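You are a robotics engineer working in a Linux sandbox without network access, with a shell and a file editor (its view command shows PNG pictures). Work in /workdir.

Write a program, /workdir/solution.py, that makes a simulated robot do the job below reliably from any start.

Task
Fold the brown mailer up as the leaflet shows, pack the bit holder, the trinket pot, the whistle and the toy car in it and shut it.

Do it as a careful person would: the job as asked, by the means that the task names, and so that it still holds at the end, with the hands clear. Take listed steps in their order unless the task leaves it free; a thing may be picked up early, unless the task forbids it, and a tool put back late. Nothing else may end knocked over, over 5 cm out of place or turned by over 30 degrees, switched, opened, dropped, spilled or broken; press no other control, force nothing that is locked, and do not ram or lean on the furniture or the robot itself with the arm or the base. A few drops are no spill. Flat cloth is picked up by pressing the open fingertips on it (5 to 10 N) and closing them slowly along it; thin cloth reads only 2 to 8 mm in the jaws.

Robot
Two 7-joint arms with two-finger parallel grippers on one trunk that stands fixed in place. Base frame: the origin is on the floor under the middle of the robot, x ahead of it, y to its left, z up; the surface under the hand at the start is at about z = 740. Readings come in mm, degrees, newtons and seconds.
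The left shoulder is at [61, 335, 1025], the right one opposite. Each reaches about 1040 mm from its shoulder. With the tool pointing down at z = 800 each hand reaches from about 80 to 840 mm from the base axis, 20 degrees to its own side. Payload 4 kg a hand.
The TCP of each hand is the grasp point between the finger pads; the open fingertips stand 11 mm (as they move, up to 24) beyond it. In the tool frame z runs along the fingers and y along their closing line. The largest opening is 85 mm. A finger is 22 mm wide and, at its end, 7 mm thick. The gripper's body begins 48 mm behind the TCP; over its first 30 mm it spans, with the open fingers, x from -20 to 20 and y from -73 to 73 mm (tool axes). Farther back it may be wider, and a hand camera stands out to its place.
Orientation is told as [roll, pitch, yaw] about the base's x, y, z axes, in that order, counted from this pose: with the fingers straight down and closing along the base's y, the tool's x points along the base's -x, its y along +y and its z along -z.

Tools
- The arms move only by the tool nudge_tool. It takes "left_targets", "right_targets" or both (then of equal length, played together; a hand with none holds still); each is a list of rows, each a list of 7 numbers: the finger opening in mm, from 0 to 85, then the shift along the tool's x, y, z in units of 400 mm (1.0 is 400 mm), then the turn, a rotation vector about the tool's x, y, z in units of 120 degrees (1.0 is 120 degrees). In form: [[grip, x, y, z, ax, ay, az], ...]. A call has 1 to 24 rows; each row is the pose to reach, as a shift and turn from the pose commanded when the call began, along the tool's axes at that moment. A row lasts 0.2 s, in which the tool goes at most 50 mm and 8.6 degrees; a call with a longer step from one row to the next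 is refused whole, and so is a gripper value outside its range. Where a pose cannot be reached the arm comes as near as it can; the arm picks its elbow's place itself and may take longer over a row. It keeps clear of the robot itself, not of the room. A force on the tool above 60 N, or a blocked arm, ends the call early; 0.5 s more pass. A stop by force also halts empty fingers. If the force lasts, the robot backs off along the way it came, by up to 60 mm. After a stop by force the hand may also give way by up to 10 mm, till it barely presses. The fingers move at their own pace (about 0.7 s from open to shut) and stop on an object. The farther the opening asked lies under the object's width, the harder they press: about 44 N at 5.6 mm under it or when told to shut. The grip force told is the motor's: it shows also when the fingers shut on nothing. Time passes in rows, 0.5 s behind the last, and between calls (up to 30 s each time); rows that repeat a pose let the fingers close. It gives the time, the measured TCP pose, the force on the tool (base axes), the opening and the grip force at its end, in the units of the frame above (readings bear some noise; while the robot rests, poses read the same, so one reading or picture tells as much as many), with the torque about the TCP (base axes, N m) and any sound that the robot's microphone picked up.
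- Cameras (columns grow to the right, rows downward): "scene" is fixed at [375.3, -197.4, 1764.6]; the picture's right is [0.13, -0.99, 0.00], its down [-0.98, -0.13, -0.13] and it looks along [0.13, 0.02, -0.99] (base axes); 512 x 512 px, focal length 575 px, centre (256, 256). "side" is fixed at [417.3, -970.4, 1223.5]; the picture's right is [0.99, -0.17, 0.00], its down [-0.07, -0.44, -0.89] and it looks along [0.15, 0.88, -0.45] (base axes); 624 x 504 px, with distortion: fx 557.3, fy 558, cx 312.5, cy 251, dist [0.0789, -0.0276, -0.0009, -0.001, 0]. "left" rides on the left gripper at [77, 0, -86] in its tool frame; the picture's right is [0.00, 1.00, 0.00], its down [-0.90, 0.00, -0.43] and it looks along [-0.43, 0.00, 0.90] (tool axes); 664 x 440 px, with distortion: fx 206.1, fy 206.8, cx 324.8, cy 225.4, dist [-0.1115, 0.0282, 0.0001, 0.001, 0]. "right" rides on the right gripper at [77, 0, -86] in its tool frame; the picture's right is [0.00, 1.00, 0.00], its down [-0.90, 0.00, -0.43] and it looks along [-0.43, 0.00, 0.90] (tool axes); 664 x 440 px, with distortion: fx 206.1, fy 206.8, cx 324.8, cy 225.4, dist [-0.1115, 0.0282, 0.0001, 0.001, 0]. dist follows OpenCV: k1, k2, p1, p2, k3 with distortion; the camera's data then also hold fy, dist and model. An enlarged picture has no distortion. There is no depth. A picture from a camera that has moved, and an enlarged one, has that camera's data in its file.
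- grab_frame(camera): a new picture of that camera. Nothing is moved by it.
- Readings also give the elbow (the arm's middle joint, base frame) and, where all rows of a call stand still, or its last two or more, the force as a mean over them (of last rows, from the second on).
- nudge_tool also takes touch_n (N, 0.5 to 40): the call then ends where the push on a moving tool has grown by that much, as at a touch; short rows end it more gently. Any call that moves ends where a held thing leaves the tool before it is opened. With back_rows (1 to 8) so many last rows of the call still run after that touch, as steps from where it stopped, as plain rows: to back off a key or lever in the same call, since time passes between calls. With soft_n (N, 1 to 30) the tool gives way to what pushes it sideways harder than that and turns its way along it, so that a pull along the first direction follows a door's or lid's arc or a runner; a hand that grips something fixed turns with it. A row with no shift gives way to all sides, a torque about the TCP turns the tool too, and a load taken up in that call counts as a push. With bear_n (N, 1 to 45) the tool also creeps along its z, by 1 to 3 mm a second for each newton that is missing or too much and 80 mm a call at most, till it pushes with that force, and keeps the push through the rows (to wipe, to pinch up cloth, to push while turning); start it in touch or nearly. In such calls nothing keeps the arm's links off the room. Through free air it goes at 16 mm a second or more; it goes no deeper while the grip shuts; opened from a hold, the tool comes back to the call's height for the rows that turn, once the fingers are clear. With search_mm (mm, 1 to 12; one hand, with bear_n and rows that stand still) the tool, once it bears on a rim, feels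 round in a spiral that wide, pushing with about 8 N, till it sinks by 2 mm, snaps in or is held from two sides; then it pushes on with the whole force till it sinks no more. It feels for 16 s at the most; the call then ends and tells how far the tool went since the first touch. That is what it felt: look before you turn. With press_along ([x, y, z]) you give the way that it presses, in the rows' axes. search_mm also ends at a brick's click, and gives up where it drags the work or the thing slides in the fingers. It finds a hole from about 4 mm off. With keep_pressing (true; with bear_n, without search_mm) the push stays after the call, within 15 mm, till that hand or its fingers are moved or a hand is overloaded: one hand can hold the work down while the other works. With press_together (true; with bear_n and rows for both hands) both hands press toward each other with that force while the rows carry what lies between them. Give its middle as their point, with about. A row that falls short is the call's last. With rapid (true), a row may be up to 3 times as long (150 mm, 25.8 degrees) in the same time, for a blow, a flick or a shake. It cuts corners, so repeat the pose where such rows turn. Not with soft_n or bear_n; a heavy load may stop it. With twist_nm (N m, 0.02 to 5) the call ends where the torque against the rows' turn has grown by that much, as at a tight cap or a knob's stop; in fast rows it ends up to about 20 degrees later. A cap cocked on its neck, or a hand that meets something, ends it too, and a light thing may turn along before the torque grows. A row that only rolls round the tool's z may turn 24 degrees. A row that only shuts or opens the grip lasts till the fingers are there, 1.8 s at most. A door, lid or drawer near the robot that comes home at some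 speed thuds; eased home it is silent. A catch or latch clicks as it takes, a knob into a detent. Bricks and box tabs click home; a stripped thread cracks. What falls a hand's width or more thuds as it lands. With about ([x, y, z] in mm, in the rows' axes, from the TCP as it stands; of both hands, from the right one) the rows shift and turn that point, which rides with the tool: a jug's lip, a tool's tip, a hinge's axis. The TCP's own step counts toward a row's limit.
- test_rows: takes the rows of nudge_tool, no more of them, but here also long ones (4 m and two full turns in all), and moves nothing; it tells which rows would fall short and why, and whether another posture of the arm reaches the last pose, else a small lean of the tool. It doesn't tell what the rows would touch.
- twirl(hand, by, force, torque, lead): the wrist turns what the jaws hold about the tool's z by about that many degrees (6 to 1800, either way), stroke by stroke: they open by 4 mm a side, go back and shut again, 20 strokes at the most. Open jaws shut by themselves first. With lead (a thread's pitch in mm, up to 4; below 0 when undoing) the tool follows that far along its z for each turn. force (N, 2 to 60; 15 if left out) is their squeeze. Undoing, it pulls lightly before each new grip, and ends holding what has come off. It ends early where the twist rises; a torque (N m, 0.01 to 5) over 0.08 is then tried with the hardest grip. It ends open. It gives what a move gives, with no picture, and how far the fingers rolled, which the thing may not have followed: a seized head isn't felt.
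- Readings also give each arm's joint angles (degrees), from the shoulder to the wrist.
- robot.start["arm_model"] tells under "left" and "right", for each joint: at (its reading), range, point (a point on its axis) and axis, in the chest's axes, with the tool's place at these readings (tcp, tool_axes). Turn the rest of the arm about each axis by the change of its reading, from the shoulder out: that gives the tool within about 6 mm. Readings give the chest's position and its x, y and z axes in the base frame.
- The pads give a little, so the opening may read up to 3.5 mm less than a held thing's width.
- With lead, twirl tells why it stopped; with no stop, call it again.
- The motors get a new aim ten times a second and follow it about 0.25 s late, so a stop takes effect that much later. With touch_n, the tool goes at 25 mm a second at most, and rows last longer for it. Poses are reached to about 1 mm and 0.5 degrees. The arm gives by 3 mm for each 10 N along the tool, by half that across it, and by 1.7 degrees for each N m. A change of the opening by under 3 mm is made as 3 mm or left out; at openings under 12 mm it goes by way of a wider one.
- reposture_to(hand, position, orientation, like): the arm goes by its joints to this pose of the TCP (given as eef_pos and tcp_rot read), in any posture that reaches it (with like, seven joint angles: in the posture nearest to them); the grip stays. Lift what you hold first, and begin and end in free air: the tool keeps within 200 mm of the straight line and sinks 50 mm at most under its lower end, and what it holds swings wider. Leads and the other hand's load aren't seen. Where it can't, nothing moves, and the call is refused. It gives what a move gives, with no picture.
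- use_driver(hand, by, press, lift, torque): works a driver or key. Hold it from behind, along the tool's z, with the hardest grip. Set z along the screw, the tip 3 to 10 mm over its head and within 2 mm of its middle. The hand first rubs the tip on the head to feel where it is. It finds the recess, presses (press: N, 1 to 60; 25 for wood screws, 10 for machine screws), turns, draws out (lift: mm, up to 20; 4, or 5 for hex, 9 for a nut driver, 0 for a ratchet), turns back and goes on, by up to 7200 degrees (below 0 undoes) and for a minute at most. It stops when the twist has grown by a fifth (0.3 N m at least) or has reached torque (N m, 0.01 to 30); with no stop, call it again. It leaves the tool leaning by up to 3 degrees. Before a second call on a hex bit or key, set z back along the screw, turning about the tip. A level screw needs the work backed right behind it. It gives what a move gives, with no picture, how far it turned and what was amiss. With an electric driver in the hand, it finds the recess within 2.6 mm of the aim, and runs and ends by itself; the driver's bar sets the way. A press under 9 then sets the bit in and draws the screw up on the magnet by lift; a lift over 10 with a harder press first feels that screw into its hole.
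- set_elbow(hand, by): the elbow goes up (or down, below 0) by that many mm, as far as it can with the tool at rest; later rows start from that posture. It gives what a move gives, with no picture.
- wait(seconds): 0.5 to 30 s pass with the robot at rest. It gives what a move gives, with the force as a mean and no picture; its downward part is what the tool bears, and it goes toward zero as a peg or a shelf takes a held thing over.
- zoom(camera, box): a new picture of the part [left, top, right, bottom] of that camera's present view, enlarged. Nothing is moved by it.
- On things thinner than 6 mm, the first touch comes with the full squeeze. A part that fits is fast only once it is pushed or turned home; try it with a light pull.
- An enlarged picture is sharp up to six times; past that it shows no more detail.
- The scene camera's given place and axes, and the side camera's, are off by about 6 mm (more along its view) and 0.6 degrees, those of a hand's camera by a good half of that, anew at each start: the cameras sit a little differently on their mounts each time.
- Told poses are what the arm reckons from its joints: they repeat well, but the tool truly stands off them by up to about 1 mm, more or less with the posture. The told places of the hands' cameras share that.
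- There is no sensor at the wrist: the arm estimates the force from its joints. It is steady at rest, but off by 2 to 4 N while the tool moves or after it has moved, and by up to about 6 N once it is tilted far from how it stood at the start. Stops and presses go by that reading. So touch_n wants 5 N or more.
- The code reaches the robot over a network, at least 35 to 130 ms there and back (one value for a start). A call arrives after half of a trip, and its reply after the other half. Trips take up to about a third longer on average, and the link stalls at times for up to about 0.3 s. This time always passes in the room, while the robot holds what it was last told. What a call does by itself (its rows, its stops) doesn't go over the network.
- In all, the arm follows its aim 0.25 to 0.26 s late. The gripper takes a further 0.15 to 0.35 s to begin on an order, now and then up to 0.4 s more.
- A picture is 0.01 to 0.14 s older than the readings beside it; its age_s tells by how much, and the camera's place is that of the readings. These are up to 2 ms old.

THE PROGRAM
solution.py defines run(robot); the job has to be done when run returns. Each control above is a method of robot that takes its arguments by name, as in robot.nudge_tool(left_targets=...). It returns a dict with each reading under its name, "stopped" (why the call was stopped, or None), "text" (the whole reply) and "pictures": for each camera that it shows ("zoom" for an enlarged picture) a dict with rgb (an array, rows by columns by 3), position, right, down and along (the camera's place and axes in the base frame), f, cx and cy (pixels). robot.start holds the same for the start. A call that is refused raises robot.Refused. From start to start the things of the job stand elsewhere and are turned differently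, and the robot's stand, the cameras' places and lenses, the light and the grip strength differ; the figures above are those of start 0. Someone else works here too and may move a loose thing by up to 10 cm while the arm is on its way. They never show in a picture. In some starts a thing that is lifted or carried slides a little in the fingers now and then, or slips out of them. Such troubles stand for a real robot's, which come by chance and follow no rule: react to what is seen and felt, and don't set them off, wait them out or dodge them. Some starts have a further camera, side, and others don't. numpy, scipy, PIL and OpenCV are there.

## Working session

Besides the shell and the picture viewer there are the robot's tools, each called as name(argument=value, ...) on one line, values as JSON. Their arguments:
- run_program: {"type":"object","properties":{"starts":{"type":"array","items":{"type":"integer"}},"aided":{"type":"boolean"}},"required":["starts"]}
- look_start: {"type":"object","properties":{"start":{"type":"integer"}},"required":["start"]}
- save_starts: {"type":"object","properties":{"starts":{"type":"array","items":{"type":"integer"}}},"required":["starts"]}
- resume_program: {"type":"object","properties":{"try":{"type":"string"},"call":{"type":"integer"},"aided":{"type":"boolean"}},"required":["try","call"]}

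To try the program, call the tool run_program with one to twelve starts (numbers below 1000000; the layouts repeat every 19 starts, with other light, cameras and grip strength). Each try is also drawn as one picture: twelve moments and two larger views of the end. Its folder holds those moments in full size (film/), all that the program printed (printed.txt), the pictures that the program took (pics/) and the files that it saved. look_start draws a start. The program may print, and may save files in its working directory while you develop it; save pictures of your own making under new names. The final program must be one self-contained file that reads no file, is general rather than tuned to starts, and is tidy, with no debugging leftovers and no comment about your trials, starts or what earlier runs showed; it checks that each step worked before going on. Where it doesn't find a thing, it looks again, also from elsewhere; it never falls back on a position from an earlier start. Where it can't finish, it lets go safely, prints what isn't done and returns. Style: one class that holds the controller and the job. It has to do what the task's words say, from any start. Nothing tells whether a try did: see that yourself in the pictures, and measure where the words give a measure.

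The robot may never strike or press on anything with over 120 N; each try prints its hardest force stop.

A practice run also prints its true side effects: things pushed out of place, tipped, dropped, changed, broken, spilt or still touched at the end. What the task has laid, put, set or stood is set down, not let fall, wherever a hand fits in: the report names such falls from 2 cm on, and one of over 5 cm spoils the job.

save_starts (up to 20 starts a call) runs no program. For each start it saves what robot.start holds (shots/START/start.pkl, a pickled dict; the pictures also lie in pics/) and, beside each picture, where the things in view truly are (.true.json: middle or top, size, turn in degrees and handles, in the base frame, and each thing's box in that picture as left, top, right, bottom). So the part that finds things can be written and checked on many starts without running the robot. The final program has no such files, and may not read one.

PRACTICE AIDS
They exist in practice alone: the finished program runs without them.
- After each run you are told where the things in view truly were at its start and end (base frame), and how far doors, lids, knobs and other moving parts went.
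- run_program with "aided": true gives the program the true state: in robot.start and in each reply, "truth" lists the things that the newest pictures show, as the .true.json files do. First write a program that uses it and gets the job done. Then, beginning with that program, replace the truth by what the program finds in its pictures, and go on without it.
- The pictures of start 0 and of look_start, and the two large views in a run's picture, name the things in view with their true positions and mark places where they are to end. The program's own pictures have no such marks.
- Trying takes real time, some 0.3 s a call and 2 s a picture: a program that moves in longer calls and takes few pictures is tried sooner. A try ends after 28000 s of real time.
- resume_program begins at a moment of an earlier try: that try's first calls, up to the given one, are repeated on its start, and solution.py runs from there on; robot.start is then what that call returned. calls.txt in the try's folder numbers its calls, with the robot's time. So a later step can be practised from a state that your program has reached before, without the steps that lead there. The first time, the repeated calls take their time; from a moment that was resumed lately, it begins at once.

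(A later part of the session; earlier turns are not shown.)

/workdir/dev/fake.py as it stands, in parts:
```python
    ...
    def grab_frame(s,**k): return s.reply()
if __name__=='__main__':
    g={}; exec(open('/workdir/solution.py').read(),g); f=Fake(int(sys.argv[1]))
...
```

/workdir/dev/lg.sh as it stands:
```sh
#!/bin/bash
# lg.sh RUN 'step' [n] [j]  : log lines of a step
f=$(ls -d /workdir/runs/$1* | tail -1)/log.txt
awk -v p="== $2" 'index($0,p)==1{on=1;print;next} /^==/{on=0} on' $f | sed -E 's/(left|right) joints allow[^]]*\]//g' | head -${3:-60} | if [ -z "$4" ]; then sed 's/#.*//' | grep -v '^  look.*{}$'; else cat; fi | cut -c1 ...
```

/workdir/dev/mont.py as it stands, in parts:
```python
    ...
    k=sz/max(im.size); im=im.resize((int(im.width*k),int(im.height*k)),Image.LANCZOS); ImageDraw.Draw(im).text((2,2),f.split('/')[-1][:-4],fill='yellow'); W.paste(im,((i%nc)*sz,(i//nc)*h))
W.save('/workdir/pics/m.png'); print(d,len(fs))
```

run_program(starts=[19,32,27,29], aided=true)

```text
start 19: the program ran to its end; ended at 696 s after 487 calls; force stops 0; side effects: none; picture: runs/071_start19/film.png
truly, at the start (base frame, mm): brown mailer middle [473.0, -188.0, 741.0], turned 143.0 degrees; bit holder middle [431.0, 65.0, 753.0], turned -87.0 degrees; brown mailer inside top [471.0, -192.0, 743.0], turned 143.0 degrees; trinket pot middle [530.0, 50.0, 753.0], turned -80.0 degrees; whistle middle [479.0, 87.0, 752.0], turned -95.0 degrees; toy car middle [590.0, 75.0, 754.0], turned -84.0 degrees; order tray middle [505.0, 70.0, 746.0], turned -90.0 degrees; brown mailer back wall middle [418.0, -261.0, 741.0], turned to -0.0 degrees (shut 90.0, open 0.0); brown mailer right outer wall middle [371.0, -111.0, 741.0], turned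 to 0.0 degrees (shut 90.0, open 0.0); brown mailer right back ear middle [322.0, -186.0, 741.0], turned to 0.0 degrees (shut 90.0, open 0.0); brown mailer right wall top middle [346.0, -92.0, 741.0], turned to 0.0 degrees (shut 90.0, open 0.0); brown mailer front wall middle [528.0, -116.0, 741.0], turned to 0.0 degrees (shut 90.0, open 0.0); brown mailer right front ear middle [429.0, -43.0, 741.0], turned to -0.0 degrees (shut 90.0, open 0.0); brown mailer right inner wall middle [320.0, -73.0, 741.0], turned to 0.0 degrees (shut 90.0, open 0.0); brown mailer lid middle [365.0, -332.0, 741.0], turned to 0.0 degrees (shut 90.0, open 0.0); brown mailer right lid wing middle [278.0, -267.0, 741.0], turned to 0.0 degrees (shut 90.0, open 0.0)
truly, at the end (base frame, mm): brown mailer middle [483.0, -211.0, 741.0], turned -98.0 degrees; bit holder middle [488.0, -163.0, 752.0], turned -98.0 degrees; brown mailer inside top [487.0, -211.0, 743.0], turned -98.0 degrees; trinket pot middle [533.0, 110.0, 753.0], turned -84.0 degrees; whistle middle [462.0, -207.0, 751.0], turned 172.0 degrees; toy car middle [486.0, -236.0, 762.0], turned -92.0 degrees; brown mailer left wall top middle [496.0, -117.0, 800.0], turned to 82.2 degrees (shut 90.0, open 0.0); brown mailer right wall top middle [470.0, -305.0, 800.0], turned to 84.6 degrees (shut 90.0, open 0.0); brown mailer left outer wall middle [497.0, -113.0, 771.0], turned to 89.6 degrees (shut 90.0, open 0.0); brown mailer right outer wall middle [470.0, -308.0, 771.0], turned to 89.5 degrees (shut 90.0, open 0.0); brown mailer left lid wing middle [495.0, -125.0, 776.0], turned to 91.4 degrees (shut 90.0, open 0.0); brown mailer left inner wall middle [496.0, -120.0, 772.0], turned to 97.0 degrees (shut 90.0, open 0.0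); brown mailer left front ear middle [462.0, -112.0, 770.0], turned to 89.5 degrees (shut 90.0, open 0.0); brown mailer right lid wing middle [471.0, -297.0, 776.0], turned to 90.9 degrees (shut 90.0, open 0.0); brown mailer right front ear middle [436.0, -300.0, 770.0], turned to 89.5 degrees (shut 90.0, open 0.0); brown mailer right inner wall middle [471.0, -301.0, 772.0], turned to 94.6 degrees (shut 90.0, open 0.0)
truly, parts that move: brown mailer back wall turns from 90 (shut) to 0 (open) degrees: -0 at the start, -0 to 138 on the way, 91.3 at the end; brown mailer right outer wall turns from 90 (shut) to 0 (open) degrees: 0 at the start, 0 to 97.5 on the way, 89.5 at the end; brown mailer right back ear turns from 90 (shut) to 0 (open) degrees: 0 at the start, -6.7 to 128.8 on the way, 89.5 at the end; brown mailer right wall top turns from 90 (shut) to 0 (open) degrees: 0 at the start, 0 to 98 on the way, 84.6 at the end; brown mailer front wall turns from 90 (shut) to 0 (open) degrees: 0 at the start, 0 to 130.4 on the way, 89.1 at the end; brown mailer right front ear turns from 90 (shut) to 0 (open) degrees: -0 at the start, -0 to 130.8 on the way, 89.5 at the end; brown mailer right inner wall turns from 90 (shut) to 0 (open) degrees: 0 at the start, 0 to 108.4 on the way, 94.6 at the end; brown mailer lid turns from 90 (shut) to 0 (open) degrees: 0 at the start, -69.3 to 90.9 on the way, 90.9 at the end
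elbow 161 at 12 calls 487

start 32: the program ran to its end; ended at 687 s after 443 calls; force stops 0; side effects: none; picture: runs/071_start32/film.png
truly, at the start (base frame, mm): brown mailer middle [362.0, -111.0, 741.0], turned -111.0 degrees; bit holder middle [377.0, 234.0, 753.0], turned -87.0 degrees; brown mailer inside top [366.0, -112.0, 743.0], turned -111.0 degrees; trinket pot middle [476.0, 218.0, 753.0], turned -80.0 degrees; whistle middle [425.0, 255.0, 752.0], turned -95.0 degrees; toy car middle [536.0, 243.0, 754.0], turned -84.0 degrees; order tray middle [451.0, 238.0, 746.0], turned -90.0 degrees; brown mailer back wall middle [447.0, -143.0, 741.0], turned to -0.0 degrees (shut 90.0, open 0.0); brown mailer left back ear middle [489.0, -28.0, 741.0], turned to 0.0 degrees (shut 90.0, open 0.0); brown mailer lid middle [530.0, -174.0, 741.0], turned to -0.0 degrees (shut 90.0, open 0.0); brown mailer left outer wall middle [407.0, 8.0, 741.0], turned to 0.0 degrees (shut 90.0, open 0.0); brown mailer left lid wing middle [570.0, -74.0, 741.0], turned to 0.0 degrees (shut 90.0, open 0.0); brown mailer left inner wall middle [430.0, 68.0, 741.0], turned to 0.0 degrees (shut 90.0, open 0.0); brown mailer left wall top middle [419.0, 39.0, 741.0], turned to 0.0 degrees (shut 90.0, open 0.0); brown mailer right back ear middle [402.0, -257.0, 741.0], turned to 0.0 degrees (shut 90.0, open 0.0); brown mailer front wall middle [278.0, -79.0, 741.0], turned to 0.0 degrees (shut 90.0, open 0.0)
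truly, at the end (base frame, mm): brown mailer middle [473.0, -55.0, 741.0], turned -95.0 degrees; bit holder middle [476.0, -7.0, 752.0], turned -95.0 degrees; brown mailer inside top [477.0, -55.0, 743.0], turned -95.0 degrees; trinket pot middle [505.0, -60.0, 752.0], turned 175.0 degrees; whistle middle [450.0, -53.0, 751.0], turned 175.0 degrees; toy car middle [468.0, -103.0, 753.0], turned -95.0 degrees; brown mailer right wall top middle [466.0, -150.0, 800.0], turned to 83.1 degrees (shut 90.0, open 0.0); brown mailer left wall top middle [481.0, 40.0, 800.0], turned to 83.7 degrees (shut 90.0, open 0.0); brown mailer right outer wall middle [465.0, -153.0, 771.0], turned to 89.6 degrees (shut 90.0, open 0.0); brown mailer left outer wall middle [481.0, 43.0, 771.0], turned to 89.6 degrees (shut 90.0, open 0.0); brown mailer right lid wing middle [466.0, -141.0, 776.0], turned to 90.8 degrees (shut 90.0, open 0.0); brown mailer right front ear middle [431.0, -147.0, 770.0], turned to 89.5 degrees (shut 90.0, open 0.0); brown mailer right inner wall middle [466.0, -146.0, 772.0], turned to 96.1 degrees (shut 90.0, open 0.0); brown mailer left lid wing middle [480.0, 32.0, 776.0], turned to 89.1 degrees (shut 90.0, open 0.0); brown mailer left inner wall middle [481.0, 36.0, 772.0], turned to 95.5 degrees (shut 90.0, open 0.0); brown mailer left front ear middle [447.0, 43.0, 770.0], turned to 89.5 degrees (shut 90.0, open 0.0)
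truly, parts that move: brown mailer back wall turns from 90 (shut) to 0 (open) degrees: -0 at the start, -0 to 140.8 on the way, 91.2 at the end; brown mailer left back ear turns from 90 (shut) to 0 (open) degrees: 0 at the start, -12.7 to 128.7 on the way, 89.6 at the end; brown mailer lid turns from 90 (shut) to 0 (open) degrees: -0 at the start, -67.3 to 91 on the way, 91 at the end; brown mailer left outer wall turns from 90 (shut) to 0 (open) degrees: 0 at the start, 0 to 95.9 on the way, 89.6 at the end; brown mailer left lid wing turns from 90 (shut) to 0 (open) degrees: 0 at the start, -0.4 to 154.1 on the way, 89.1 at the end; brown mailer left inner wall turns from 90 (shut) to 0 (open) degrees: 0 at the start, 0 to 109.9 on the way, 95.5 at the end; brown mailer left wall top turns from 90 (shut) to 0 (open) degrees: 0 at the start, 0 to 97.4 on the way, 83.7 at the end; brown mailer right back ear turns from 90 (shut) to 0 (open) degrees: 0 at the start, -12.7 to 129.2 on the way, 89.5 at the end
elbow 59 at 12 calls 443

start 27: the program ran to its end; ended at 546 s after 334 calls; force stops 0; side effects: none; picture: runs/071_start27/film.png
truly, at the start (base frame, mm): brown mailer middle [390.0, -221.0, 741.0], turned -113.0 degrees; bit holder middle [332.0, 157.0, 753.0], turned -85.0 degrees; brown mailer inside top [393.0, -223.0, 743.0], turned -113.0 degrees; trinket pot middle [431.0, 147.0, 753.0], turned -78.0 degrees; whistle middle [379.0, 181.0, 752.0], turned -93.0 degrees; toy car middle [490.0, 174.0, 754.0], turned -82.0 degrees; order tray middle [405.0, 166.0, 746.0], turned -88.0 degrees; brown mailer back wall middle [473.0, -256.0, 741.0], turned to -0.0 degrees (shut 90.0, open 0.0); brown mailer lid middle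 [555.0, -291.0, 741.0], turned to -0.0 degrees (shut 90.0, open 0.0); brown mailer left back ear middle [519.0, -143.0, 741.0], turned to 0.0 degrees (shut 90.0, open 0.0); brown mailer left lid wing middle [598.0, -191.0, 741.0], turned to 0.0 degrees (shut 90.0, open 0.0); brown mailer right back ear middle [425.0, -369.0, 741.0], turned to 0.0 degrees (shut 90.0, open 0.0); brown mailer right lid wing middle [514.0, -391.0, 741.0], turned to 0.0 degrees (shut 90.0, open 0.0); brown mailer left outer wall middle [439.0, -104.0, 741.0], turned to 0.0 degrees (shut 90.0, open 0.0); brown mailer right outer wall middle [340.0, -339.0, 741.0], turned to 0.0 degrees (shut 90.0, open 0.0); brown mailer tuck flap middle [634.0, -324.0, 741.0], turned to -0.0 degrees (shut 90.0, open 0.0)
truly, at the end (base frame, mm): brown mailer middle [424.0, -128.0, 741.0], turned -90.0 degrees; bit holder middle [332.0, 157.0, 753.0], turned -85.0 degrees; brown mailer inside top [428.0, -128.0, 743.0], turned -90.0 degrees; trinket pot middle [431.0, 147.0, 753.0], turned -78.0 degrees; whistle middle [379.0, 181.0, 752.0], turned -93.0 degrees; toy car middle [490.0, 174.0, 754.0], turned -82.0 degrees; brown mailer left lid wing middle [507.0, -20.0, 858.0], turned to 0.1 degrees (shut 90.0, open 0.0); brown mailer right inner wall middle [424.0, -242.0, 810.0], turned to 36.9 degrees (shut 90.0, open 0.0); brown mailer right lid wing middle [505.0, -236.0, 858.0], turned to 4.3 degrees (shut 90.0, open 0.0); brown mailer right wall top middle [424.0, -264.0, 788.0], turned to 54.3 degrees (shut 90.0, open 0.0); brown mailer left wall top middle [425.0, -33.0, 800.0], turned to 83.5 degrees (shut 90.0, open 0.0); brown mailer left outer wall middle [425.0, -29.0, 771.0], turned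 to 89.5 degrees (shut 90.0, open 0.0); brown mailer right outer wall middle [424.0, -246.0, 763.0], turned to 47.9 degrees (shut 90.0, open 0.0); brown mailer left inner wall middle [425.0, -36.0, 772.0], turned to 95.7 degrees (shut 90.0, open 0.0); brown mailer left front ear middle [390.0, -32.0, 770.0], turned to 89.5 degrees (shut 90.0, open 0.0); brown mailer right front ear middle [389.0, -225.0, 770.0], turned to 84.9 degrees (shut 90.0, open 0.0)
truly, parts that move: brown mailer back wall turns from 90 (shut) to 0 (open) degrees: -0 at the start, -0 to 140.5 on the way, 88 at the end; brown mailer lid turns from 90 (shut) to 0 (open) degrees: -0 at the start, -35.9 to 4.9 on the way, -16.3 at the end; brown mailer left back ear turns from 90 (shut) to 0 (open) degrees: 0 at the start, -11.9 to 128.6 on the way, 89.5 at the end; brown mailer left lid wing turns from 90 (shut) to 0 (open) degrees: 0 at the start, 0 to 0.1 on the way, 0.1 at the end; brown mailer right back ear turns from 90 (shut) to 0 (open) degrees: 0 at the start, -11.9 to 129.8 on the way, 85.5 at the end; brown mailer right lid wing turns from 90 (shut) to 0 (open) degrees: 0 at the start, -9.9 to 76.1 on the way, 4.3 at the end; brown mailer left outer wall turns from 90 (shut) to 0 (open) degrees: 0 at the start, 0 to 96.3 on the way, 89.5 at the end; brown mailer right outer wall turns from 90 (shut) to 0 (open) degrees: 0 at the start, 0 to 96.7 on the way, 47.9 at the end
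FAILED the right inner wall call 272 303
FAILED the right inner wall call 272 334
GAVE UP the right inner wall call 334 the right inner wall did not work
elbow 75 at 187 calls 334

start 29: the program ran to its end; ended at 665 s after 452 calls; force stops 0; side effects: none; picture: runs/071_start29/film.png
truly, at the start (base frame, mm): brown mailer middle [492.0, -113.0, 741.0], turned -45.0 degrees; bit holder middle [481.0, 265.0, 753.0], turned -87.0 degrees; brown mailer inside top [495.0, -110.0, 743.0], turned -45.0 degrees; trinket pot middle [580.0, 250.0, 753.0], turned -80.0 degrees; whistle middle [529.0, 287.0, 752.0], turned -95.0 degrees; toy car middle [640.0, 275.0, 754.0], turned -84.0 degrees; order tray middle [555.0, 270.0, 746.0], turned -90.0 degrees; brown mailer front wall middle [429.0, -177.0, 741.0], turned to 0.0 degrees (shut 90.0, open 0.0); brown mailer left outer wall middle [401.0, -24.0, 741.0], turned to 0.0 degrees (shut 90.0, open 0.0); brown mailer left front ear middle [343.0, -91.0, 741.0], turned to -0.0 degrees (shut 90.0, open 0.0); brown mailer left lid wing middle [542.0, 92.0, 741.0], turned to 0.0 degrees (shut 90.0, open 0.0); brown mailer back wall middle [556.0, -48.0, 741.0], turned to -0.0 degrees (shut 90.0, open 0.0); brown mailer left wall top middle [378.0, -1.0, 741.0], turned to 0.0 degrees (shut 90.0, open 0.0); brown mailer left back ear middle [468.0, 36.0, 741.0], turned to 0.0 degrees (shut 90.0, open 0.0); brown mailer left inner wall middle [356.0, 21.0, 741.0], turned to 0.0 degrees (shut 90.0, open 0.0); brown mailer right outer wall middle [583.0, -203.0, 741.0], turned to 0.0 degrees (shut 90.0, open 0.0)
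truly, at the end (base frame, mm): brown mailer middle [545.0, -42.0, 741.0], turned -95.0 degrees; bit holder middle [548.0, 8.0, 752.0], turned -95.0 degrees; brown mailer inside top [549.0, -42.0, 743.0], turned -95.0 degrees; trinket pot middle [575.0, -40.0, 752.0], turned 178.0 degrees; whistle middle [523.0, -40.0, 751.0], turned 176.0 degrees; toy car middle [544.0, -80.0, 759.0], turned -93.0 degrees; brown mailer left wall top middle [552.0, 53.0, 800.0], turned to 83.0 degrees (shut 90.0, open 0.0); brown mailer right wall top middle [537.0, -137.0, 800.0], turned to 83.0 degrees (shut 90.0, open 0.0); brown mailer left outer wall middle [552.0, 56.0, 771.0], turned to 89.6 degrees (shut 90.0, open 0.0); brown mailer right outer wall middle [537.0, -140.0, 771.0], turned to 89.6 degrees (shut 90.0, open 0.0); brown mailer left lid wing middle [551.0, 45.0, 776.0], turned to 89.6 degrees (shut 90.0, open 0.0); brown mailer left inner wall middle [552.0, 49.0, 772.0], turned to 96.2 degrees (shut 90.0, open 0.0); brown mailer right lid wing middle [538.0, -128.0, 776.0], turned to 91.0 degrees (shut 90.0, open 0.0); brown mailer right front ear middle [503.0, -134.0, 770.0], turned to 89.5 degrees (shut 90.0, open 0.0); brown mailer right inner wall middle [537.0, -133.0, 772.0], turned to 96.3 degrees (shut 90.0, open 0.0); brown mailer left front ear middle [518.0, 55.0, 770.0], turned to 89.5 degrees (shut 90.0, open 0.0)
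truly, parts that move: brown mailer front wall turns from 90 (shut) to 0 (open) degrees: 0 at the start, 0 to 128.3 on the way, 89.1 at the end; brown mailer left outer wall turns from 90 (shut) to 0 (open) degrees: 0 at the start, 0 to 96.1 on the way, 89.6 at the end; brown mailer left front ear turns from 90 (shut) to 0 (open) degrees: -0 at the start, -0 to 129.6 on the way, 89.5 at the end; brown mailer left lid wing turns from 90 (shut) to 0 (open) degrees: 0 at the start, -0.8 to 155.2 on the way, 89.6 at the end; brown mailer back wall turns from 90 (shut) to 0 (open) degrees: -0 at the start, -0 to 137.6 on the way, 91.2 at the end; brown mailer left wall top turns from 90 (shut) to 0 (open) degrees: 0 at the start, 0 to 97.7 on the way, 83 at the end; brown mailer left back ear turns from 90 (shut) to 0 (open) degrees: 0 at the start, -5.9 to 129.3 on the way, 89.6 at the end; brown mailer left inner wall turns from 90 (shut) to 0 (open) degrees: 0 at the start, 0 to 109.8 on the way, 96.2 at the end
elbow 48 at 246 calls 452
```

```bash
cd /workdir; cp -r src /tmp/src071; dev/lg.sh 071_start27 'the right inner wall' 64 | cut -c1-170; dev/lg.sh 071_start27 'the left inner wall' 36 | cut -c1-170
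```

```text
== the right inner wall call 272
[273] 410 hold L(-94.9,-4.5,125.3|-1,-1,0|0)  
[276] 412 hold L(-93.8,-4.0,86.4|-0,-2,2|0)  
[277] 413 hold L(-93.4,-4.6,66.4|-1,-1,2|0)  
[278] 415 hold L(-92.1,-4.3,61.6|-4,-4,22|0)  
[279] 416 hold L(-92.5,-4.2,61.7|-1,-1,22|0)  
[282] 418 crease_ridge R(215.1,-5.0,49.3|-1,1,1|0)  
[283] 422 crease_ridge R(91.5,-4.2,61.2|2,-5,31|0) RBE=90 RFE=90 RO=90 RT=84 RI=32 
[284] 425 crease_ridge L(-92.7,-4.1,61.7|-0,-1,21|0) R(91.4,-4.2,61.2|2,-5,30|0) RT=85 
[285] 427 crease_ridge R(170.3,-4.2,80.2|-1,1,0|0) RFE=84 RO=48 RT=46 
[286] 430 roll_in R(187.6,-4.5,76.8|1,1,2|76)  
[287] 434 roll_in R(90.9,-3.5,49.3|1,1,1|76) RBE=89 RFE=89 RO=81 RT=71 RI=45 
[288] 438 roll_in R(84.9,-3.7,20.3|2,1,8|66) RBE=88 RFE=88 RO=75 RT=47 RI=58 
[289] 456 roll_in R(93.1,-4.1,19.0|1,4,2|64) RBE=87 RFE=87 RO=67 RT=48 RI=64 
[290] 457 roll_in R(94.4,-3.9,18.5|1,5,2|64) RO=66 RI=65 
[291] 461 roll_in R(92.3,-4.1,10.5|1,-1,24|66) RO=65 RT=51 RI=67 
[292] 461 roll_in R(93.3,-4.7,12.6|-0,4,-1|66) RT=53 RI=65 
[293] 468 roll_in R(93.7,-5.1,12.4|0,3,-1|65) RO=64 
[294] 469 roll_in R(95.6,-4.1,30.3|-0,-1,-1|85) RBE=86 RFE=86 RO=57 RT=51 RI=42 
[295] 471 roll_in R(117.0,-3.9,110.6|-3,1,-0|85) RFE=85 RT=46 RI=39 
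[296] 474 lock_side R(93.8,-3.9,124.5|-0,1,0|0)  
  look 41 [427.0, -133.0, -91.0] {'RO': -99, 'RT': 46, 'RI': 39, 'RFE': 85, 'RBE': -99}
[299] 475 retire R(199.3,-15.5,166.4|-1,2,1|0) back=88 front=88 
[300] 476 retire L(-94.7,-5.9,131.8|-1,-1,0|0) box=(426,-131,-91,0) 
[301] 478 retire L(-199.0,-15.8,165.9|0,-1,1|0) RO=48 
FAILED the right inner wall
[304] 479 hold L(-94.1,-3.4,125.4|-1,-0,2|0)  
[307] 480 hold L(-94.2,-3.5,85.7|-2,-2,2|0)  
[308] 481 hold L(-94.3,-3.4,66.1|-0,-2,0|0)  
[309] 483 hold L(-92.6,-4.9,61.5|-5,-6,22|0)  
[310] 484 hold L(-93.8,-4.9,61.8|-2,-1,20|0)  
[313] 486 crease_ridge R(216.1,-3.7,49.3|-0,-1,1|0)  
[314] 491 crease_ridge R(95.4,-3.8,60.6|8,-6,30|0) RBE=88 RFE=88 RO=78 RT=97 RI=6 
[315] 493 crease_ridge L(-93.8,-4.8,61.7|-0,-1,22|0) R(95.3,-3.7,60.5|8,-6,30|0) RT=98 RI=4 
[316] 495 crease_ridge R(169.9,-3.9,80.2|-2,1,1|0) RFE=85 RO=48 RT=54 RI=24 
[317] 499 roll_in R(187.7,-4.3,76.2|0,-0,-0|76)  
[318] 502 roll_in R(90.7,-3.4,50.4|0,0,5|77) RFE=88 RO=76 RT=64 RI=54 
[319] 505 roll_in R(86.0,-4.1,19.4|1,1,7|66) RO=73 RT=50 RI=57 
[320] 524 roll_in R(93.8,-4.3,18.1|0,3,0|64) RBE=87 RFE=87 RO=66 RI=63 
[321] 525 roll_in R(95.1,-4.5,17.9|0,4,0|64) RO=65 RT=49 RI=66 
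[322] 529 roll_in R(92.8,-4.6,10.2|0,0,24|67) RBE=88 RFE=88 RO=64 RT=54 RI=64 
[323] 530 roll_in R(93.9,-5.4,12.2|-1,2,-0|66) LT=84 RBE=87 RFE=87 RO=63 
[324] 536 roll_in R(94.2,-5.2,11.5|-2,1,0|66) RT=55 RI=63 
[325] 537 roll_in R(96.0,-4.8,30.1|-1,-1,-1|85) RBE=86 RFE=85 RO=52 RT=56 RI=39 
[326] 539 roll_in R(117.1,-4.2,110.0|-1,-1,1|85) RT=54 RI=37 
[327] 542 lock_side R(93.8,-4.0,125.4|-0,0,0|0)  
  look 45 [426.0, -131.0, -91.0] {'RO': -99, 'RT': 54, 'RI': 37, 'RFE': 85, 'RBE': -99}
[330] 543 retire R(200.3,-15.4,165.4|-2,-1,1|0)  
[331] 545 retire L(-95.8,-6.9,132.4|-1,-0,-0|0) box=(424,-128,-90,0) 
[332] 546 retire L(-200.1,-15.1,165.1|0,-2,1|0) RO=48 
FAILED the right inner wall
== the left inner wall call 235
[236] 351 hold_walls_upright R(105.9,-0.2,135.3|0,0,0|85) RBE=75 
[239] 352 hold_walls_upright R(102.8,-0.6,69.3|-0,-2,1|85)  
[240] 354 hold_walls_upright R(103.4,0.5,62.0|0,1,2|85)  
[241] 355 hold_walls_upright R(103.4,0.1,59.9|-0,-0,2|72) back=73 front=73 RBE=74 
[242] 356 hold_walls_upright R(103.3,0.3,57.6|-1,-1,3|58) back=79 front=79 RBE=75 RFE=75 RO=42 RI=31 
[243] 357 hold_walls_upright R(103.1,1.4,55.5|1,-1,9|56) back=81 front=81 RO=38 
[244] 358 hold_walls_upright R(103.0,1.5,54.4|1,-1,9|56) back=83 front=83 RO=33 
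[245] 360 hold_walls_upright R(103.0,1.5,54.2|1,-1,9|57) RO=32 
  look 36 [428.0, -133.0, -91.0] {'front': 83, 'back': 83, 'RO': 32}
[248] 362 crease_ridge L(-214.7,-3.3,49.9|-1,-1,-0|0) LO=43 
[249] 366 crease_ridge L(-91.9,-3.9,61.4|-7,-7,24|0) LBE=94 LFE=94 LO=91 LT=82 RBE=76 RO=31 box=(428,-134,-91,0) 
[250] 369 crease_ridge L(-91.8,-3.8,61.3|-7,-8,25|0) R(103.5,1.2,54.0|1,-1,8|58) LBE=95 LT=83 
[251] 371 crease_ridge L(-169.4,-4.5,80.1|1,-1,0|0) LFE=83 LO=51 LT=45 RO=30 
[252] 374 roll_in L(-187.9,-3.9,77.4|-1,-2,2|77) RFE=76 
[253] 377 roll_in L(-91.8,-3.7,50.0|-1,-2,2|77) LBE=89 LFE=89 LO=87 LT=69 LI=45 
[254] 381 roll_in L(-85.6,-4.1,12.0|0,0,2|32) LO=89 LT=93 LI=64 RO=29 
[255] 385 roll_in L(-92.0,-4.0,12.7|5,1,3|15) LBE=90 LFE=90 LT=72 LI=101 box=(428,-133,-91,0) 
[256] 386 roll_in L(-94.8,-3.7,12.9|1,-1,4|9) LO=90 LT=70 LI=110 RO=28 
[257] 390 roll_in L(-94.8,-2.6,4.6|-3,-2,22|10) LT=81 LI=100 RFE=75 RO=24 heard: click, click 
[258] 391 roll_in L(-94.9,-3.6,5.7|0,1,4|9) RBE=75 RO=23 box=(427,-133,-91,0) 
[259] 392 roll_in L(-95.0,-3.9,7.5|-1,0,3|40) LT=80 LI=99 
[260] 394 roll_in L(-96.1,-4.4,30.5|-1,-0,-1|85)  
[261] 396 roll_in L(-116.9,-4.4,110.3|-2,-1,-2|85) RO=22 
[262] 399 lock_side L(-94.6,-3.1,125.1|-2,-1,0|0)  
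  look 37 [427.0, -133.0, -91.0] {'LO': 90, 'LT': 80, 'LI': 99, 'LFE': -99, 'LBE': -99}
[265] 401 lock_side L(-93.9,-4.6,63.2|-0,-2,2|0)  
[266] 403 lock_side L(-92.8,-4.7,61.4|-3,-7,26|0) LT=83 LI=96 
[267] 404 retire L(-94.4,-4.5,130.6|-2,-1,-1|0)  
[268] 405 retire L(-199.6,-14.6,166.0|-2,-1,1|0) back=87 front=87 
[269] 407 retire R(103.8,1.0,142.3|-1,0,-0|55)  
[270] 408 retire R(199.8,-14.0,166.0|-1,-0,0|0)  
```

View /workdir/runs/071_start32/film.png

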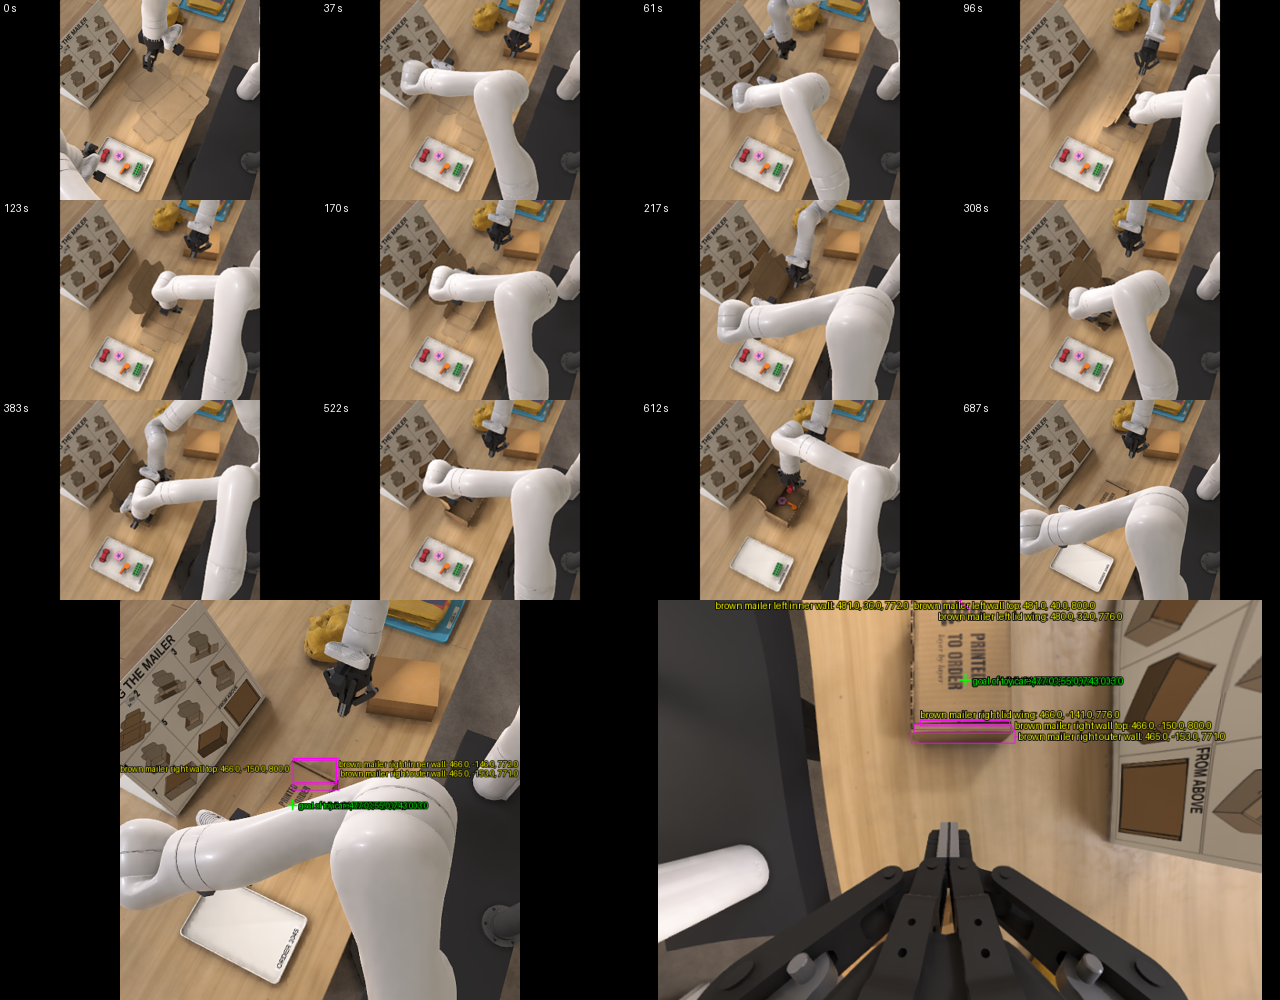

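```bash
cd /workdir; for r in 19 32 29; do echo "#### $r"; dev/lg.sh 071_start$r 'the left inner wall' 40 | grep -v reposture | sed -n '8,10p;12p;16,21p' | cut -c1-150;  dev/lg.sh 071_start$r 'the right inner wall' 40 | sed -n '8p;12,17p' | cut -c1-150; done
```

```text
#### 19
[264] 368 hold_walls_upright R(104.2,1.1,54.6|-2,-0,10|56) back=82 front=85 RO=30 
[265] 369 hold_walls_upright R(104.4,0.9,53.9|-2,-1,10|58) back=84 front=86 RO=26 
  look 40 [496.0, -226.0, -92.0] {'front': 86, 'back': 84, 'RO': 26}
[269] 376 crease_ridge L(-91.9,-3.7,61.7|-5,-4,19|0) LBE=90 LFE=90 LO=90 LT=80 LI=32 RBE=78 RFE=79 RO=30 box=(497,-229,-93,0) 
[273] 386 roll_in L(-91.4,-5.2,49.3|0,-0,2|76) LFE=90 LO=89 LT=69 LI=44 
[274] 390 roll_in L(-86.0,-4.8,12.5|2,-1,2|32) LBE=89 LFE=89 LT=98 LI=62 
[275] 394 roll_in L(-91.3,-5.4,13.1|5,-0,1|16) LBE=90 LFE=90 LT=73 LI=100 RO=29 box=(497,-227,-92,0) 
[276] 395 roll_in L(-93.9,-5.2,13.4|3,-1,2|9) LO=90 LT=71 LI=110 RBE=77 RFE=79 RO=28 
[277] 399 roll_in L(-94.0,-3.2,5.0|-1,-3,17|10) LT=80 LI=100 RO=27 heard: click, click 
[278] 400 roll_in L(-94.4,-4.6,5.5|4,1,1|9) RO=26 
[304] 431 crease_ridge R(91.1,-3.1,61.0|0,-5,27|0) RBE=90 RFE=90 RO=90 RT=84 RI=31 
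[308] 441 roll_in R(91.4,-3.2,49.9|-0,-1,1|77) RBE=89 RFE=89 RO=87 RT=70 RI=42 
[309] 445 roll_in R(85.6,-3.1,12.6|-1,1,1|32) RBE=90 RFE=90 RO=89 RT=98 RI=58 
[310] 449 roll_in R(92.1,-3.3,13.8|-3,1,3|17) RT=75 RI=96 
[311] 450 roll_in R(95.4,-3.5,14.0|-2,2,3|9) RO=90 RT=72 RI=108 
[312] 454 roll_in R(95.4,-1.9,4.4|0,-3,21|9) RT=81 RI=99 heard: click, click 
[313] 454 roll_in R(95.4,-2.4,5.5|-0,3,-0|9)  
#### 32
[235] 350 hold_walls_upright R(103.9,1.9,54.7|1,0,8|56) back=84 front=83 RO=33 
[236] 351 hold_walls_upright R(103.7,2.5,54.1|-1,-0,8|56) front=84 RO=30 
  look 34 [475.0, -57.0, -92.0] {'front': 84, 'back': 85, 'RO': 30}
[240] 358 crease_ridge L(-91.6,-3.7,61.2|-6,-7,26|0) LBE=90 LFE=90 LO=90 LT=83 box=(475,-58,-93,0) 
[244] 369 roll_in L(-91.7,-4.6,48.8|-2,1,1|76) LBE=89 LFE=89 LO=86 LT=70 LI=44 
[245] 373 roll_in L(-85.6,-4.1,11.9|0,1,1|31) LO=89 LT=97 LI=59 RO=26 
[246] 378 roll_in L(-92.2,-3.9,12.9|2,0,3|15) LBE=90 LFE=90 LT=72 LI=102 
[247] 379 roll_in L(-94.7,-4.1,12.8|2,-2,3|10) LO=90 LT=70 LI=110 RO=25 
[248] 383 roll_in L(-94.7,-2.8,4.6|-4,-4,20|10) LT=81 LI=100 RO=24 heard: click, click 
[249] 384 roll_in L(-95.0,-4.4,5.6|0,0,-1|9) RO=23 box=(474,-57,-92,0) 
[274] 416 crease_ridge R(92.3,-4.2,60.8|4,-6,26|0) RBE=90 RFE=90 RO=90 RT=84 RI=32 
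[278] 427 roll_in R(92.5,-4.9,48.3|1,1,0|76) RBE=89 RFE=89 RO=84 RT=72 RI=45 
[279] 431 roll_in R(86.2,-4.6,12.1|-2,1,-0|33) RO=89 RT=98 RI=60 
[280] 436 roll_in R(92.5,-4.4,12.6|-6,0,-0|14) RBE=90 RFE=90 RO=90 RT=71 RI=104 
[281] 438 roll_in R(95.4,-3.8,12.4|-1,1,2|9) RI=109 box=(475,-58,-92,0) 
[282] 441 roll_in R(95.2,-3.0,5.7|1,-3,23|9) RT=82 RI=99 heard: click, click 
[283] 442 roll_in R(95.3,-3.0,5.8|-2,2,-0|9)  
#### 29
[242] 342 hold_walls_upright R(102.3,0.8,55.1|1,-1,9|56) back=82 front=84 RO=36 
[243] 343 hold_walls_upright R(101.9,0.9,54.4|2,-2,9|56) back=83 front=85 RO=33 
  look 36 [547.0, -26.0, -89.0] {'front': 85, 'back': 83, 'RO': 33}
[247] 349 crease_ridge L(-91.4,-3.9,61.2|-4,-5,20|0) LBE=90 LFE=90 LO=90 LT=81 RBE=78 RFE=79 box=(547,-27,-89,0) 
[251] 360 roll_in L(-91.7,-4.9,48.5|1,1,1|76) LFE=90 LO=90 LT=69 LI=44 
[252] 364 roll_in L(-85.1,-4.9,12.4|2,0,-0|33) LBE=89 LFE=89 LO=89 LT=98 LI=59 RBE=79 RFE=80 
[253] 368 roll_in L(-92.1,-4.6,12.1|4,1,-1|15) LBE=90 LFE=90 LT=72 LI=101 box=(548,-27,-89,0) 
[254] 369 roll_in L(-94.9,-4.5,12.2|1,3,3|9) LO=90 LT=70 LI=110 box=(548,-26,-89,0) 
[255] 373 roll_in L(-94.7,-2.7,4.6|0,-3,18|9) LT=81 LI=100 RO=30 heard: click, click 
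[256] 373 roll_in L(-94.8,-4.3,5.2|3,2,-1|10) RO=29 box=(547,-26,-88,0) 
[282] 407 crease_ridge R(92.4,-3.9,60.9|5,-6,23|0) LI=96 RBE=90 RFE=90 RO=90 RT=83 RI=31 
[286] 418 roll_in R(91.6,-4.8,49.1|0,1,2|76) RFE=90 RO=90 RT=70 RI=41 
[287] 422 roll_in R(85.7,-5.2,11.6|-1,-1,0|31) RFE=89 RO=89 RT=98 RI=58 
[288] 426 roll_in R(92.6,-4.4,12.9|-4,1,1|16) RFE=90 RT=73 RI=99 
[289] 428 roll_in R(95.7,-4.7,13.0|-0,0,4|10) RO=90 RT=72 RI=108 
[290] 431 roll_in R(95.5,-2.7,4.7|2,-4,18|10) RT=80 RI=100 heard: click, click 
[291] 432 roll_in R(95.5,-3.3,5.4|0,2,0|10)  
```

```bash
cd /workdir; dev/lg.sh 071_start19 'packing' 60 | grep -v -e retire -e reposture | cut -c1-150; dev/lg.sh 071_start29 'packing the toy' 60 | cut -c1-150
```

```text
== packing the trinket pot call 401
[402] 571 find_thing L(-301.1,22.6,120.4|2,-1,1|60)  
[404] 572 pack L(-228.2,27.6,119.6|-0,-1,-0|52)  
[405] 573 pack L(-224.9,26.9,35.3|-1,-1,0|52)  
[406] 574 pack L(-225.2,26.3,10.2|0,-0,-0|52)  
[407] 576 pack L(-225.6,26.3,9.7|-1,0,-1|0)  
[408] 577 pack L(-225.8,26.7,110.9|1,-1,-0|0)  
[409] 580 pack L(0.5,29.5,110.3|-1,-0,-1|0)  
[410] 582 pack L(1.4,29.8,22.4|-0,-1,-0|0)  
[411] 583 pack L(1.5,30.0,8.2|1,-0,0|0)  
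[412] 585 pack L(1.5,30.0,7.9|1,-0,0|10)  
[413] 586 pack L(0.1,30.1,128.6|1,-1,-2|10)  
== packing the whistle call 416
[417] 591 find_thing L(-335.8,-28.5,119.5|1,-0,0|60)  
[419] 592 pack L(-249.6,-23.5,120.4|1,-1,-0|36)  
[420] 594 pack L(-250.6,-24.2,34.7|-0,-1,1|36)  
[421] 595 pack L(-251.2,-24.9,9.8|1,-2,0|36)  
[422] 596 pack L(-250.0,-24.7,9.9|0,-1,0|24)  
[423] 598 pack L(-249.9,-23.7,110.3|-0,-1,-1|24)  
[424] 601 pack L(-0.6,-31.5,108.5|1,-0,-1|24)  
[425] 602 pack L(0.5,-32.0,22.4|1,-0,0|24)  
[426] 604 pack L(0.8,-32.0,9.0|-0,-1,1|24)  
[427] 605 pack L(0.8,-32.1,9.7|-0,-1,1|33)  
[428] 607 pack L(0.7,-31.3,128.8|0,-1,1|33)  
== packing the toy car call 431
[432] 612 find_thing L(-328.1,83.9,121.6|1,1,0|60)  
[434] 613 pack L(-255.6,87.7,120.3|-1,0,0|41)  
[435] 614 pack L(-252.4,88.9,35.4|1,-1,-1|41)  
[436] 616 pack L(-253.0,88.6,10.1|1,0,1|41)  
[437] 618 pack L(-253.3,88.7,10.6|-0,-0,-0|23)  
[438] 620 pack L(-253.6,88.3,109.4|-0,-0,-1|23)  
[439] 624 pack L(50.3,-1.6,111.2|1,0,-0|23) lid=-32 LW=92 box=(483,-211,-98,0) 
[440] 625 pack L(49.7,-0.5,23.3|0,1,2|23)  
[441] 626 pack L(50.2,-0.7,23.3|0,0,1|23)  stopped in row 3 (left hand): the force on the tool changed by as much as was asked; the commanded pose now
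[442] 628 pack L(49.6,-0.7,23.7|1,0,0|32)  
[443] 630 pack L(49.4,-1.1,142.8|0,1,0|32)  
== packing the bit holder call 446
[447] 635 find_thing L(-341.2,-101.7,119.4|2,1,-0|60)  
[449] 636 pack L(-265.4,-89.6,120.3|-1,-1,-0|38)  
[450] 637 pack L(-266.0,-89.7,35.3|-0,-1,-0|38)  
[451] 638 pack L(-266.7,-89.4,10.1|-0,-1,1|38)  
[452] 640 pack L(-265.9,-89.7,10.0|0,-0,-1|26)  
[453] 642 pack L(-266.2,-89.7,110.8|0,-0,-1|26)  
[454] 644 pack L(-49.7,0.2,110.4|-1,-1,-0|26)  
[455] 646 pack L(-48.2,-2.2,22.6|1,0,-1|26)  
[456] 647 pack L(-48.7,-1.8,8.5|0,-0,2|26)  
[457] 649 pack L(-48.7,-1.8,9.3|1,-0,1|35)  
[458] 651 pack L(-49.4,-1.9,128.1|1,1,0|35)  
== packing the toy car call 396
[397] 584 find_thing L(-383.0,72.9,120.9|1,-1,0|60)  
[399] 586 pack L(-309.3,77.1,119.5|-2,1,0|41)  
[400] 587 pack L(-308.6,77.5,34.9|1,-0,0|41)  
[401] 589 pack L(-308.1,76.9,9.7|-0,-1,-0|41)  
[402] 590 pack L(-308.8,77.1,9.5|0,-1,-1|23)  
[403] 592 pack L(-308.7,76.8,110.3|1,1,-2|23)  
[404] 595 pack L(50.0,-1.1,109.1|-0,1,1|23) box=(544,-42,-95,0) 
[405] 597 pack L(49.2,-0.7,23.1|2,-1,2|23)  
[406] 598 pack L(49.7,-0.7,18.6|-0,1,1|23)  stopped in row 3 (left hand): the force on the tool changed by as much as was asked; the commanded pose no
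[407] 600 pack L(49.7,-0.6,19.3|0,1,1|32)  
[408] 601 pack L(48.3,-0.8,139.7|-0,0,-0|32)  
[409] 603 retire L(-199.5,-16.2,164.3|-1,-0,-0|0)  
```

```bash
cd /workdir; cat > dev/looks.py <<'E'
import sys,glob,pickle,numpy as np,cv2
def load(run,n):
    d=pickle.load(open(sorted(glob.glob(f'/workdir/runs/{run}*'))[-1]+f'/look{n:03d}.pkl','rb'))
    for v in d['views']: v['rgb']=cv2.imdecode(v['rgb'],1)[...,::-1].copy()
    return d
def mont(ims,nc,sz,path='/workdir/pics/m.png'):
    ims=[cv2.resize(i,None,fx=sz/max(i.shape[:2]),fy=sz/max(i.shape[:2]),interpolation=cv2.INTER_AREA if sz<max(i.shape[:2]) else cv2.INTER_CUBIC) for i in ims]
    h=max(i.shape[0] for i in ims); W=np.zeros((h*((len(ims)+nc-1)//nc),sz*nc,3),'u1')
    for k,i in enumerate(ims): W[k//nc*h:k//nc*h+i.shape[0],k%nc*sz:k%nc*sz+i.shape[1]]=i
    cv2.imwrite(path,W[...,::-1])
if __name__=='__main__':
    if len(sys.argv)==2:
        for f in sorted(glob.glob(sorted(glob.glob(f'/workdir/runs/{sys.argv[1]}*'))[-1]+'/look*.pkl')):
            d=pickle.load(open(f,'rb')); print(f[-7:-4],d['step'][:22],d.get('tag',''),'F' if d.get('folded') else '',end=' | ')
    else:
        ims=[]
        for a in sys.argv[4:]:
            n,_,k=a.partition(':'); d=load(sys.argv[1],int(n))
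            for i,v in enumerate(d['views']):
                if k and str(i) not in k: continue
                im=v['rgb'].copy(); cv2.putText(im,f'{n}:{i}',(5,25),0,0.9,(255,255,0),2); ims.append(im)
        mont(ims,int(sys.argv[2]),int(sys.argv[3]))
E
python3 dev/looks.py 071_start29; python3 dev/looks.py 071_start29 3 520 55 56 57 58 59
```

```text
001 finding the blank survey  | 002 finding the blank calib  | 003 finding the blank calib  | 004 laying it square   | 005 laying it square   | 006 laying it square   | 007 laying it square   | 008 lifting the lid   | 009 lifting the lid   | 010 lifting the lid  F | 011 the back wall   | 012 the back wall   | 013 the back wall  F | 014 sliding   | 015 sliding   | 016 sliding   | 017 the front wall   | 018 the front wall   | 019 the front wall  F | 020 the right ears   | 021 the right ears   | 022 the right ears  F | 023 the left ears   | 024 the left ears   | 025 the left ears  F | 026 the left outer wall   | 027 the left outer wall   | 028 the left outer wall  F | 029 sliding   | 030 sliding   | 031 sliding   | 032 the right outer wall   | 033 the right outer wall   | 034 the right outer wall  F | 035 the left inner wall   | 036 the left inner wall  F | 037 the left inner wall  F | 038 the left inner wall   | 039 the right inner wall   | 040 the right inner wall   | 041 the right inner wall  F | 042 the right inner wall   | 043 the left wing   | 044 the left wing   | 045 the left wing  F | 046 the right wing   | 047 the right wing   | 048 the right wing  F | 049 the tuck flap   | 050 the tuck flap   | 051 the tuck flap  F | 052 packing the trinket po thing trinket pot  | 053 packing the trinket po   | 054 packing the whistle thing whistle  | 055 packing the whistle   | 056 packing the toy car thing toy car  | 057 packing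 the toy car   | 058 packing the bit holder thing bit holder  | 059 packing the bit holder   | 060 shutting the lid   | 061 shutting the lid   | 062 shutting the lid  F | 
```

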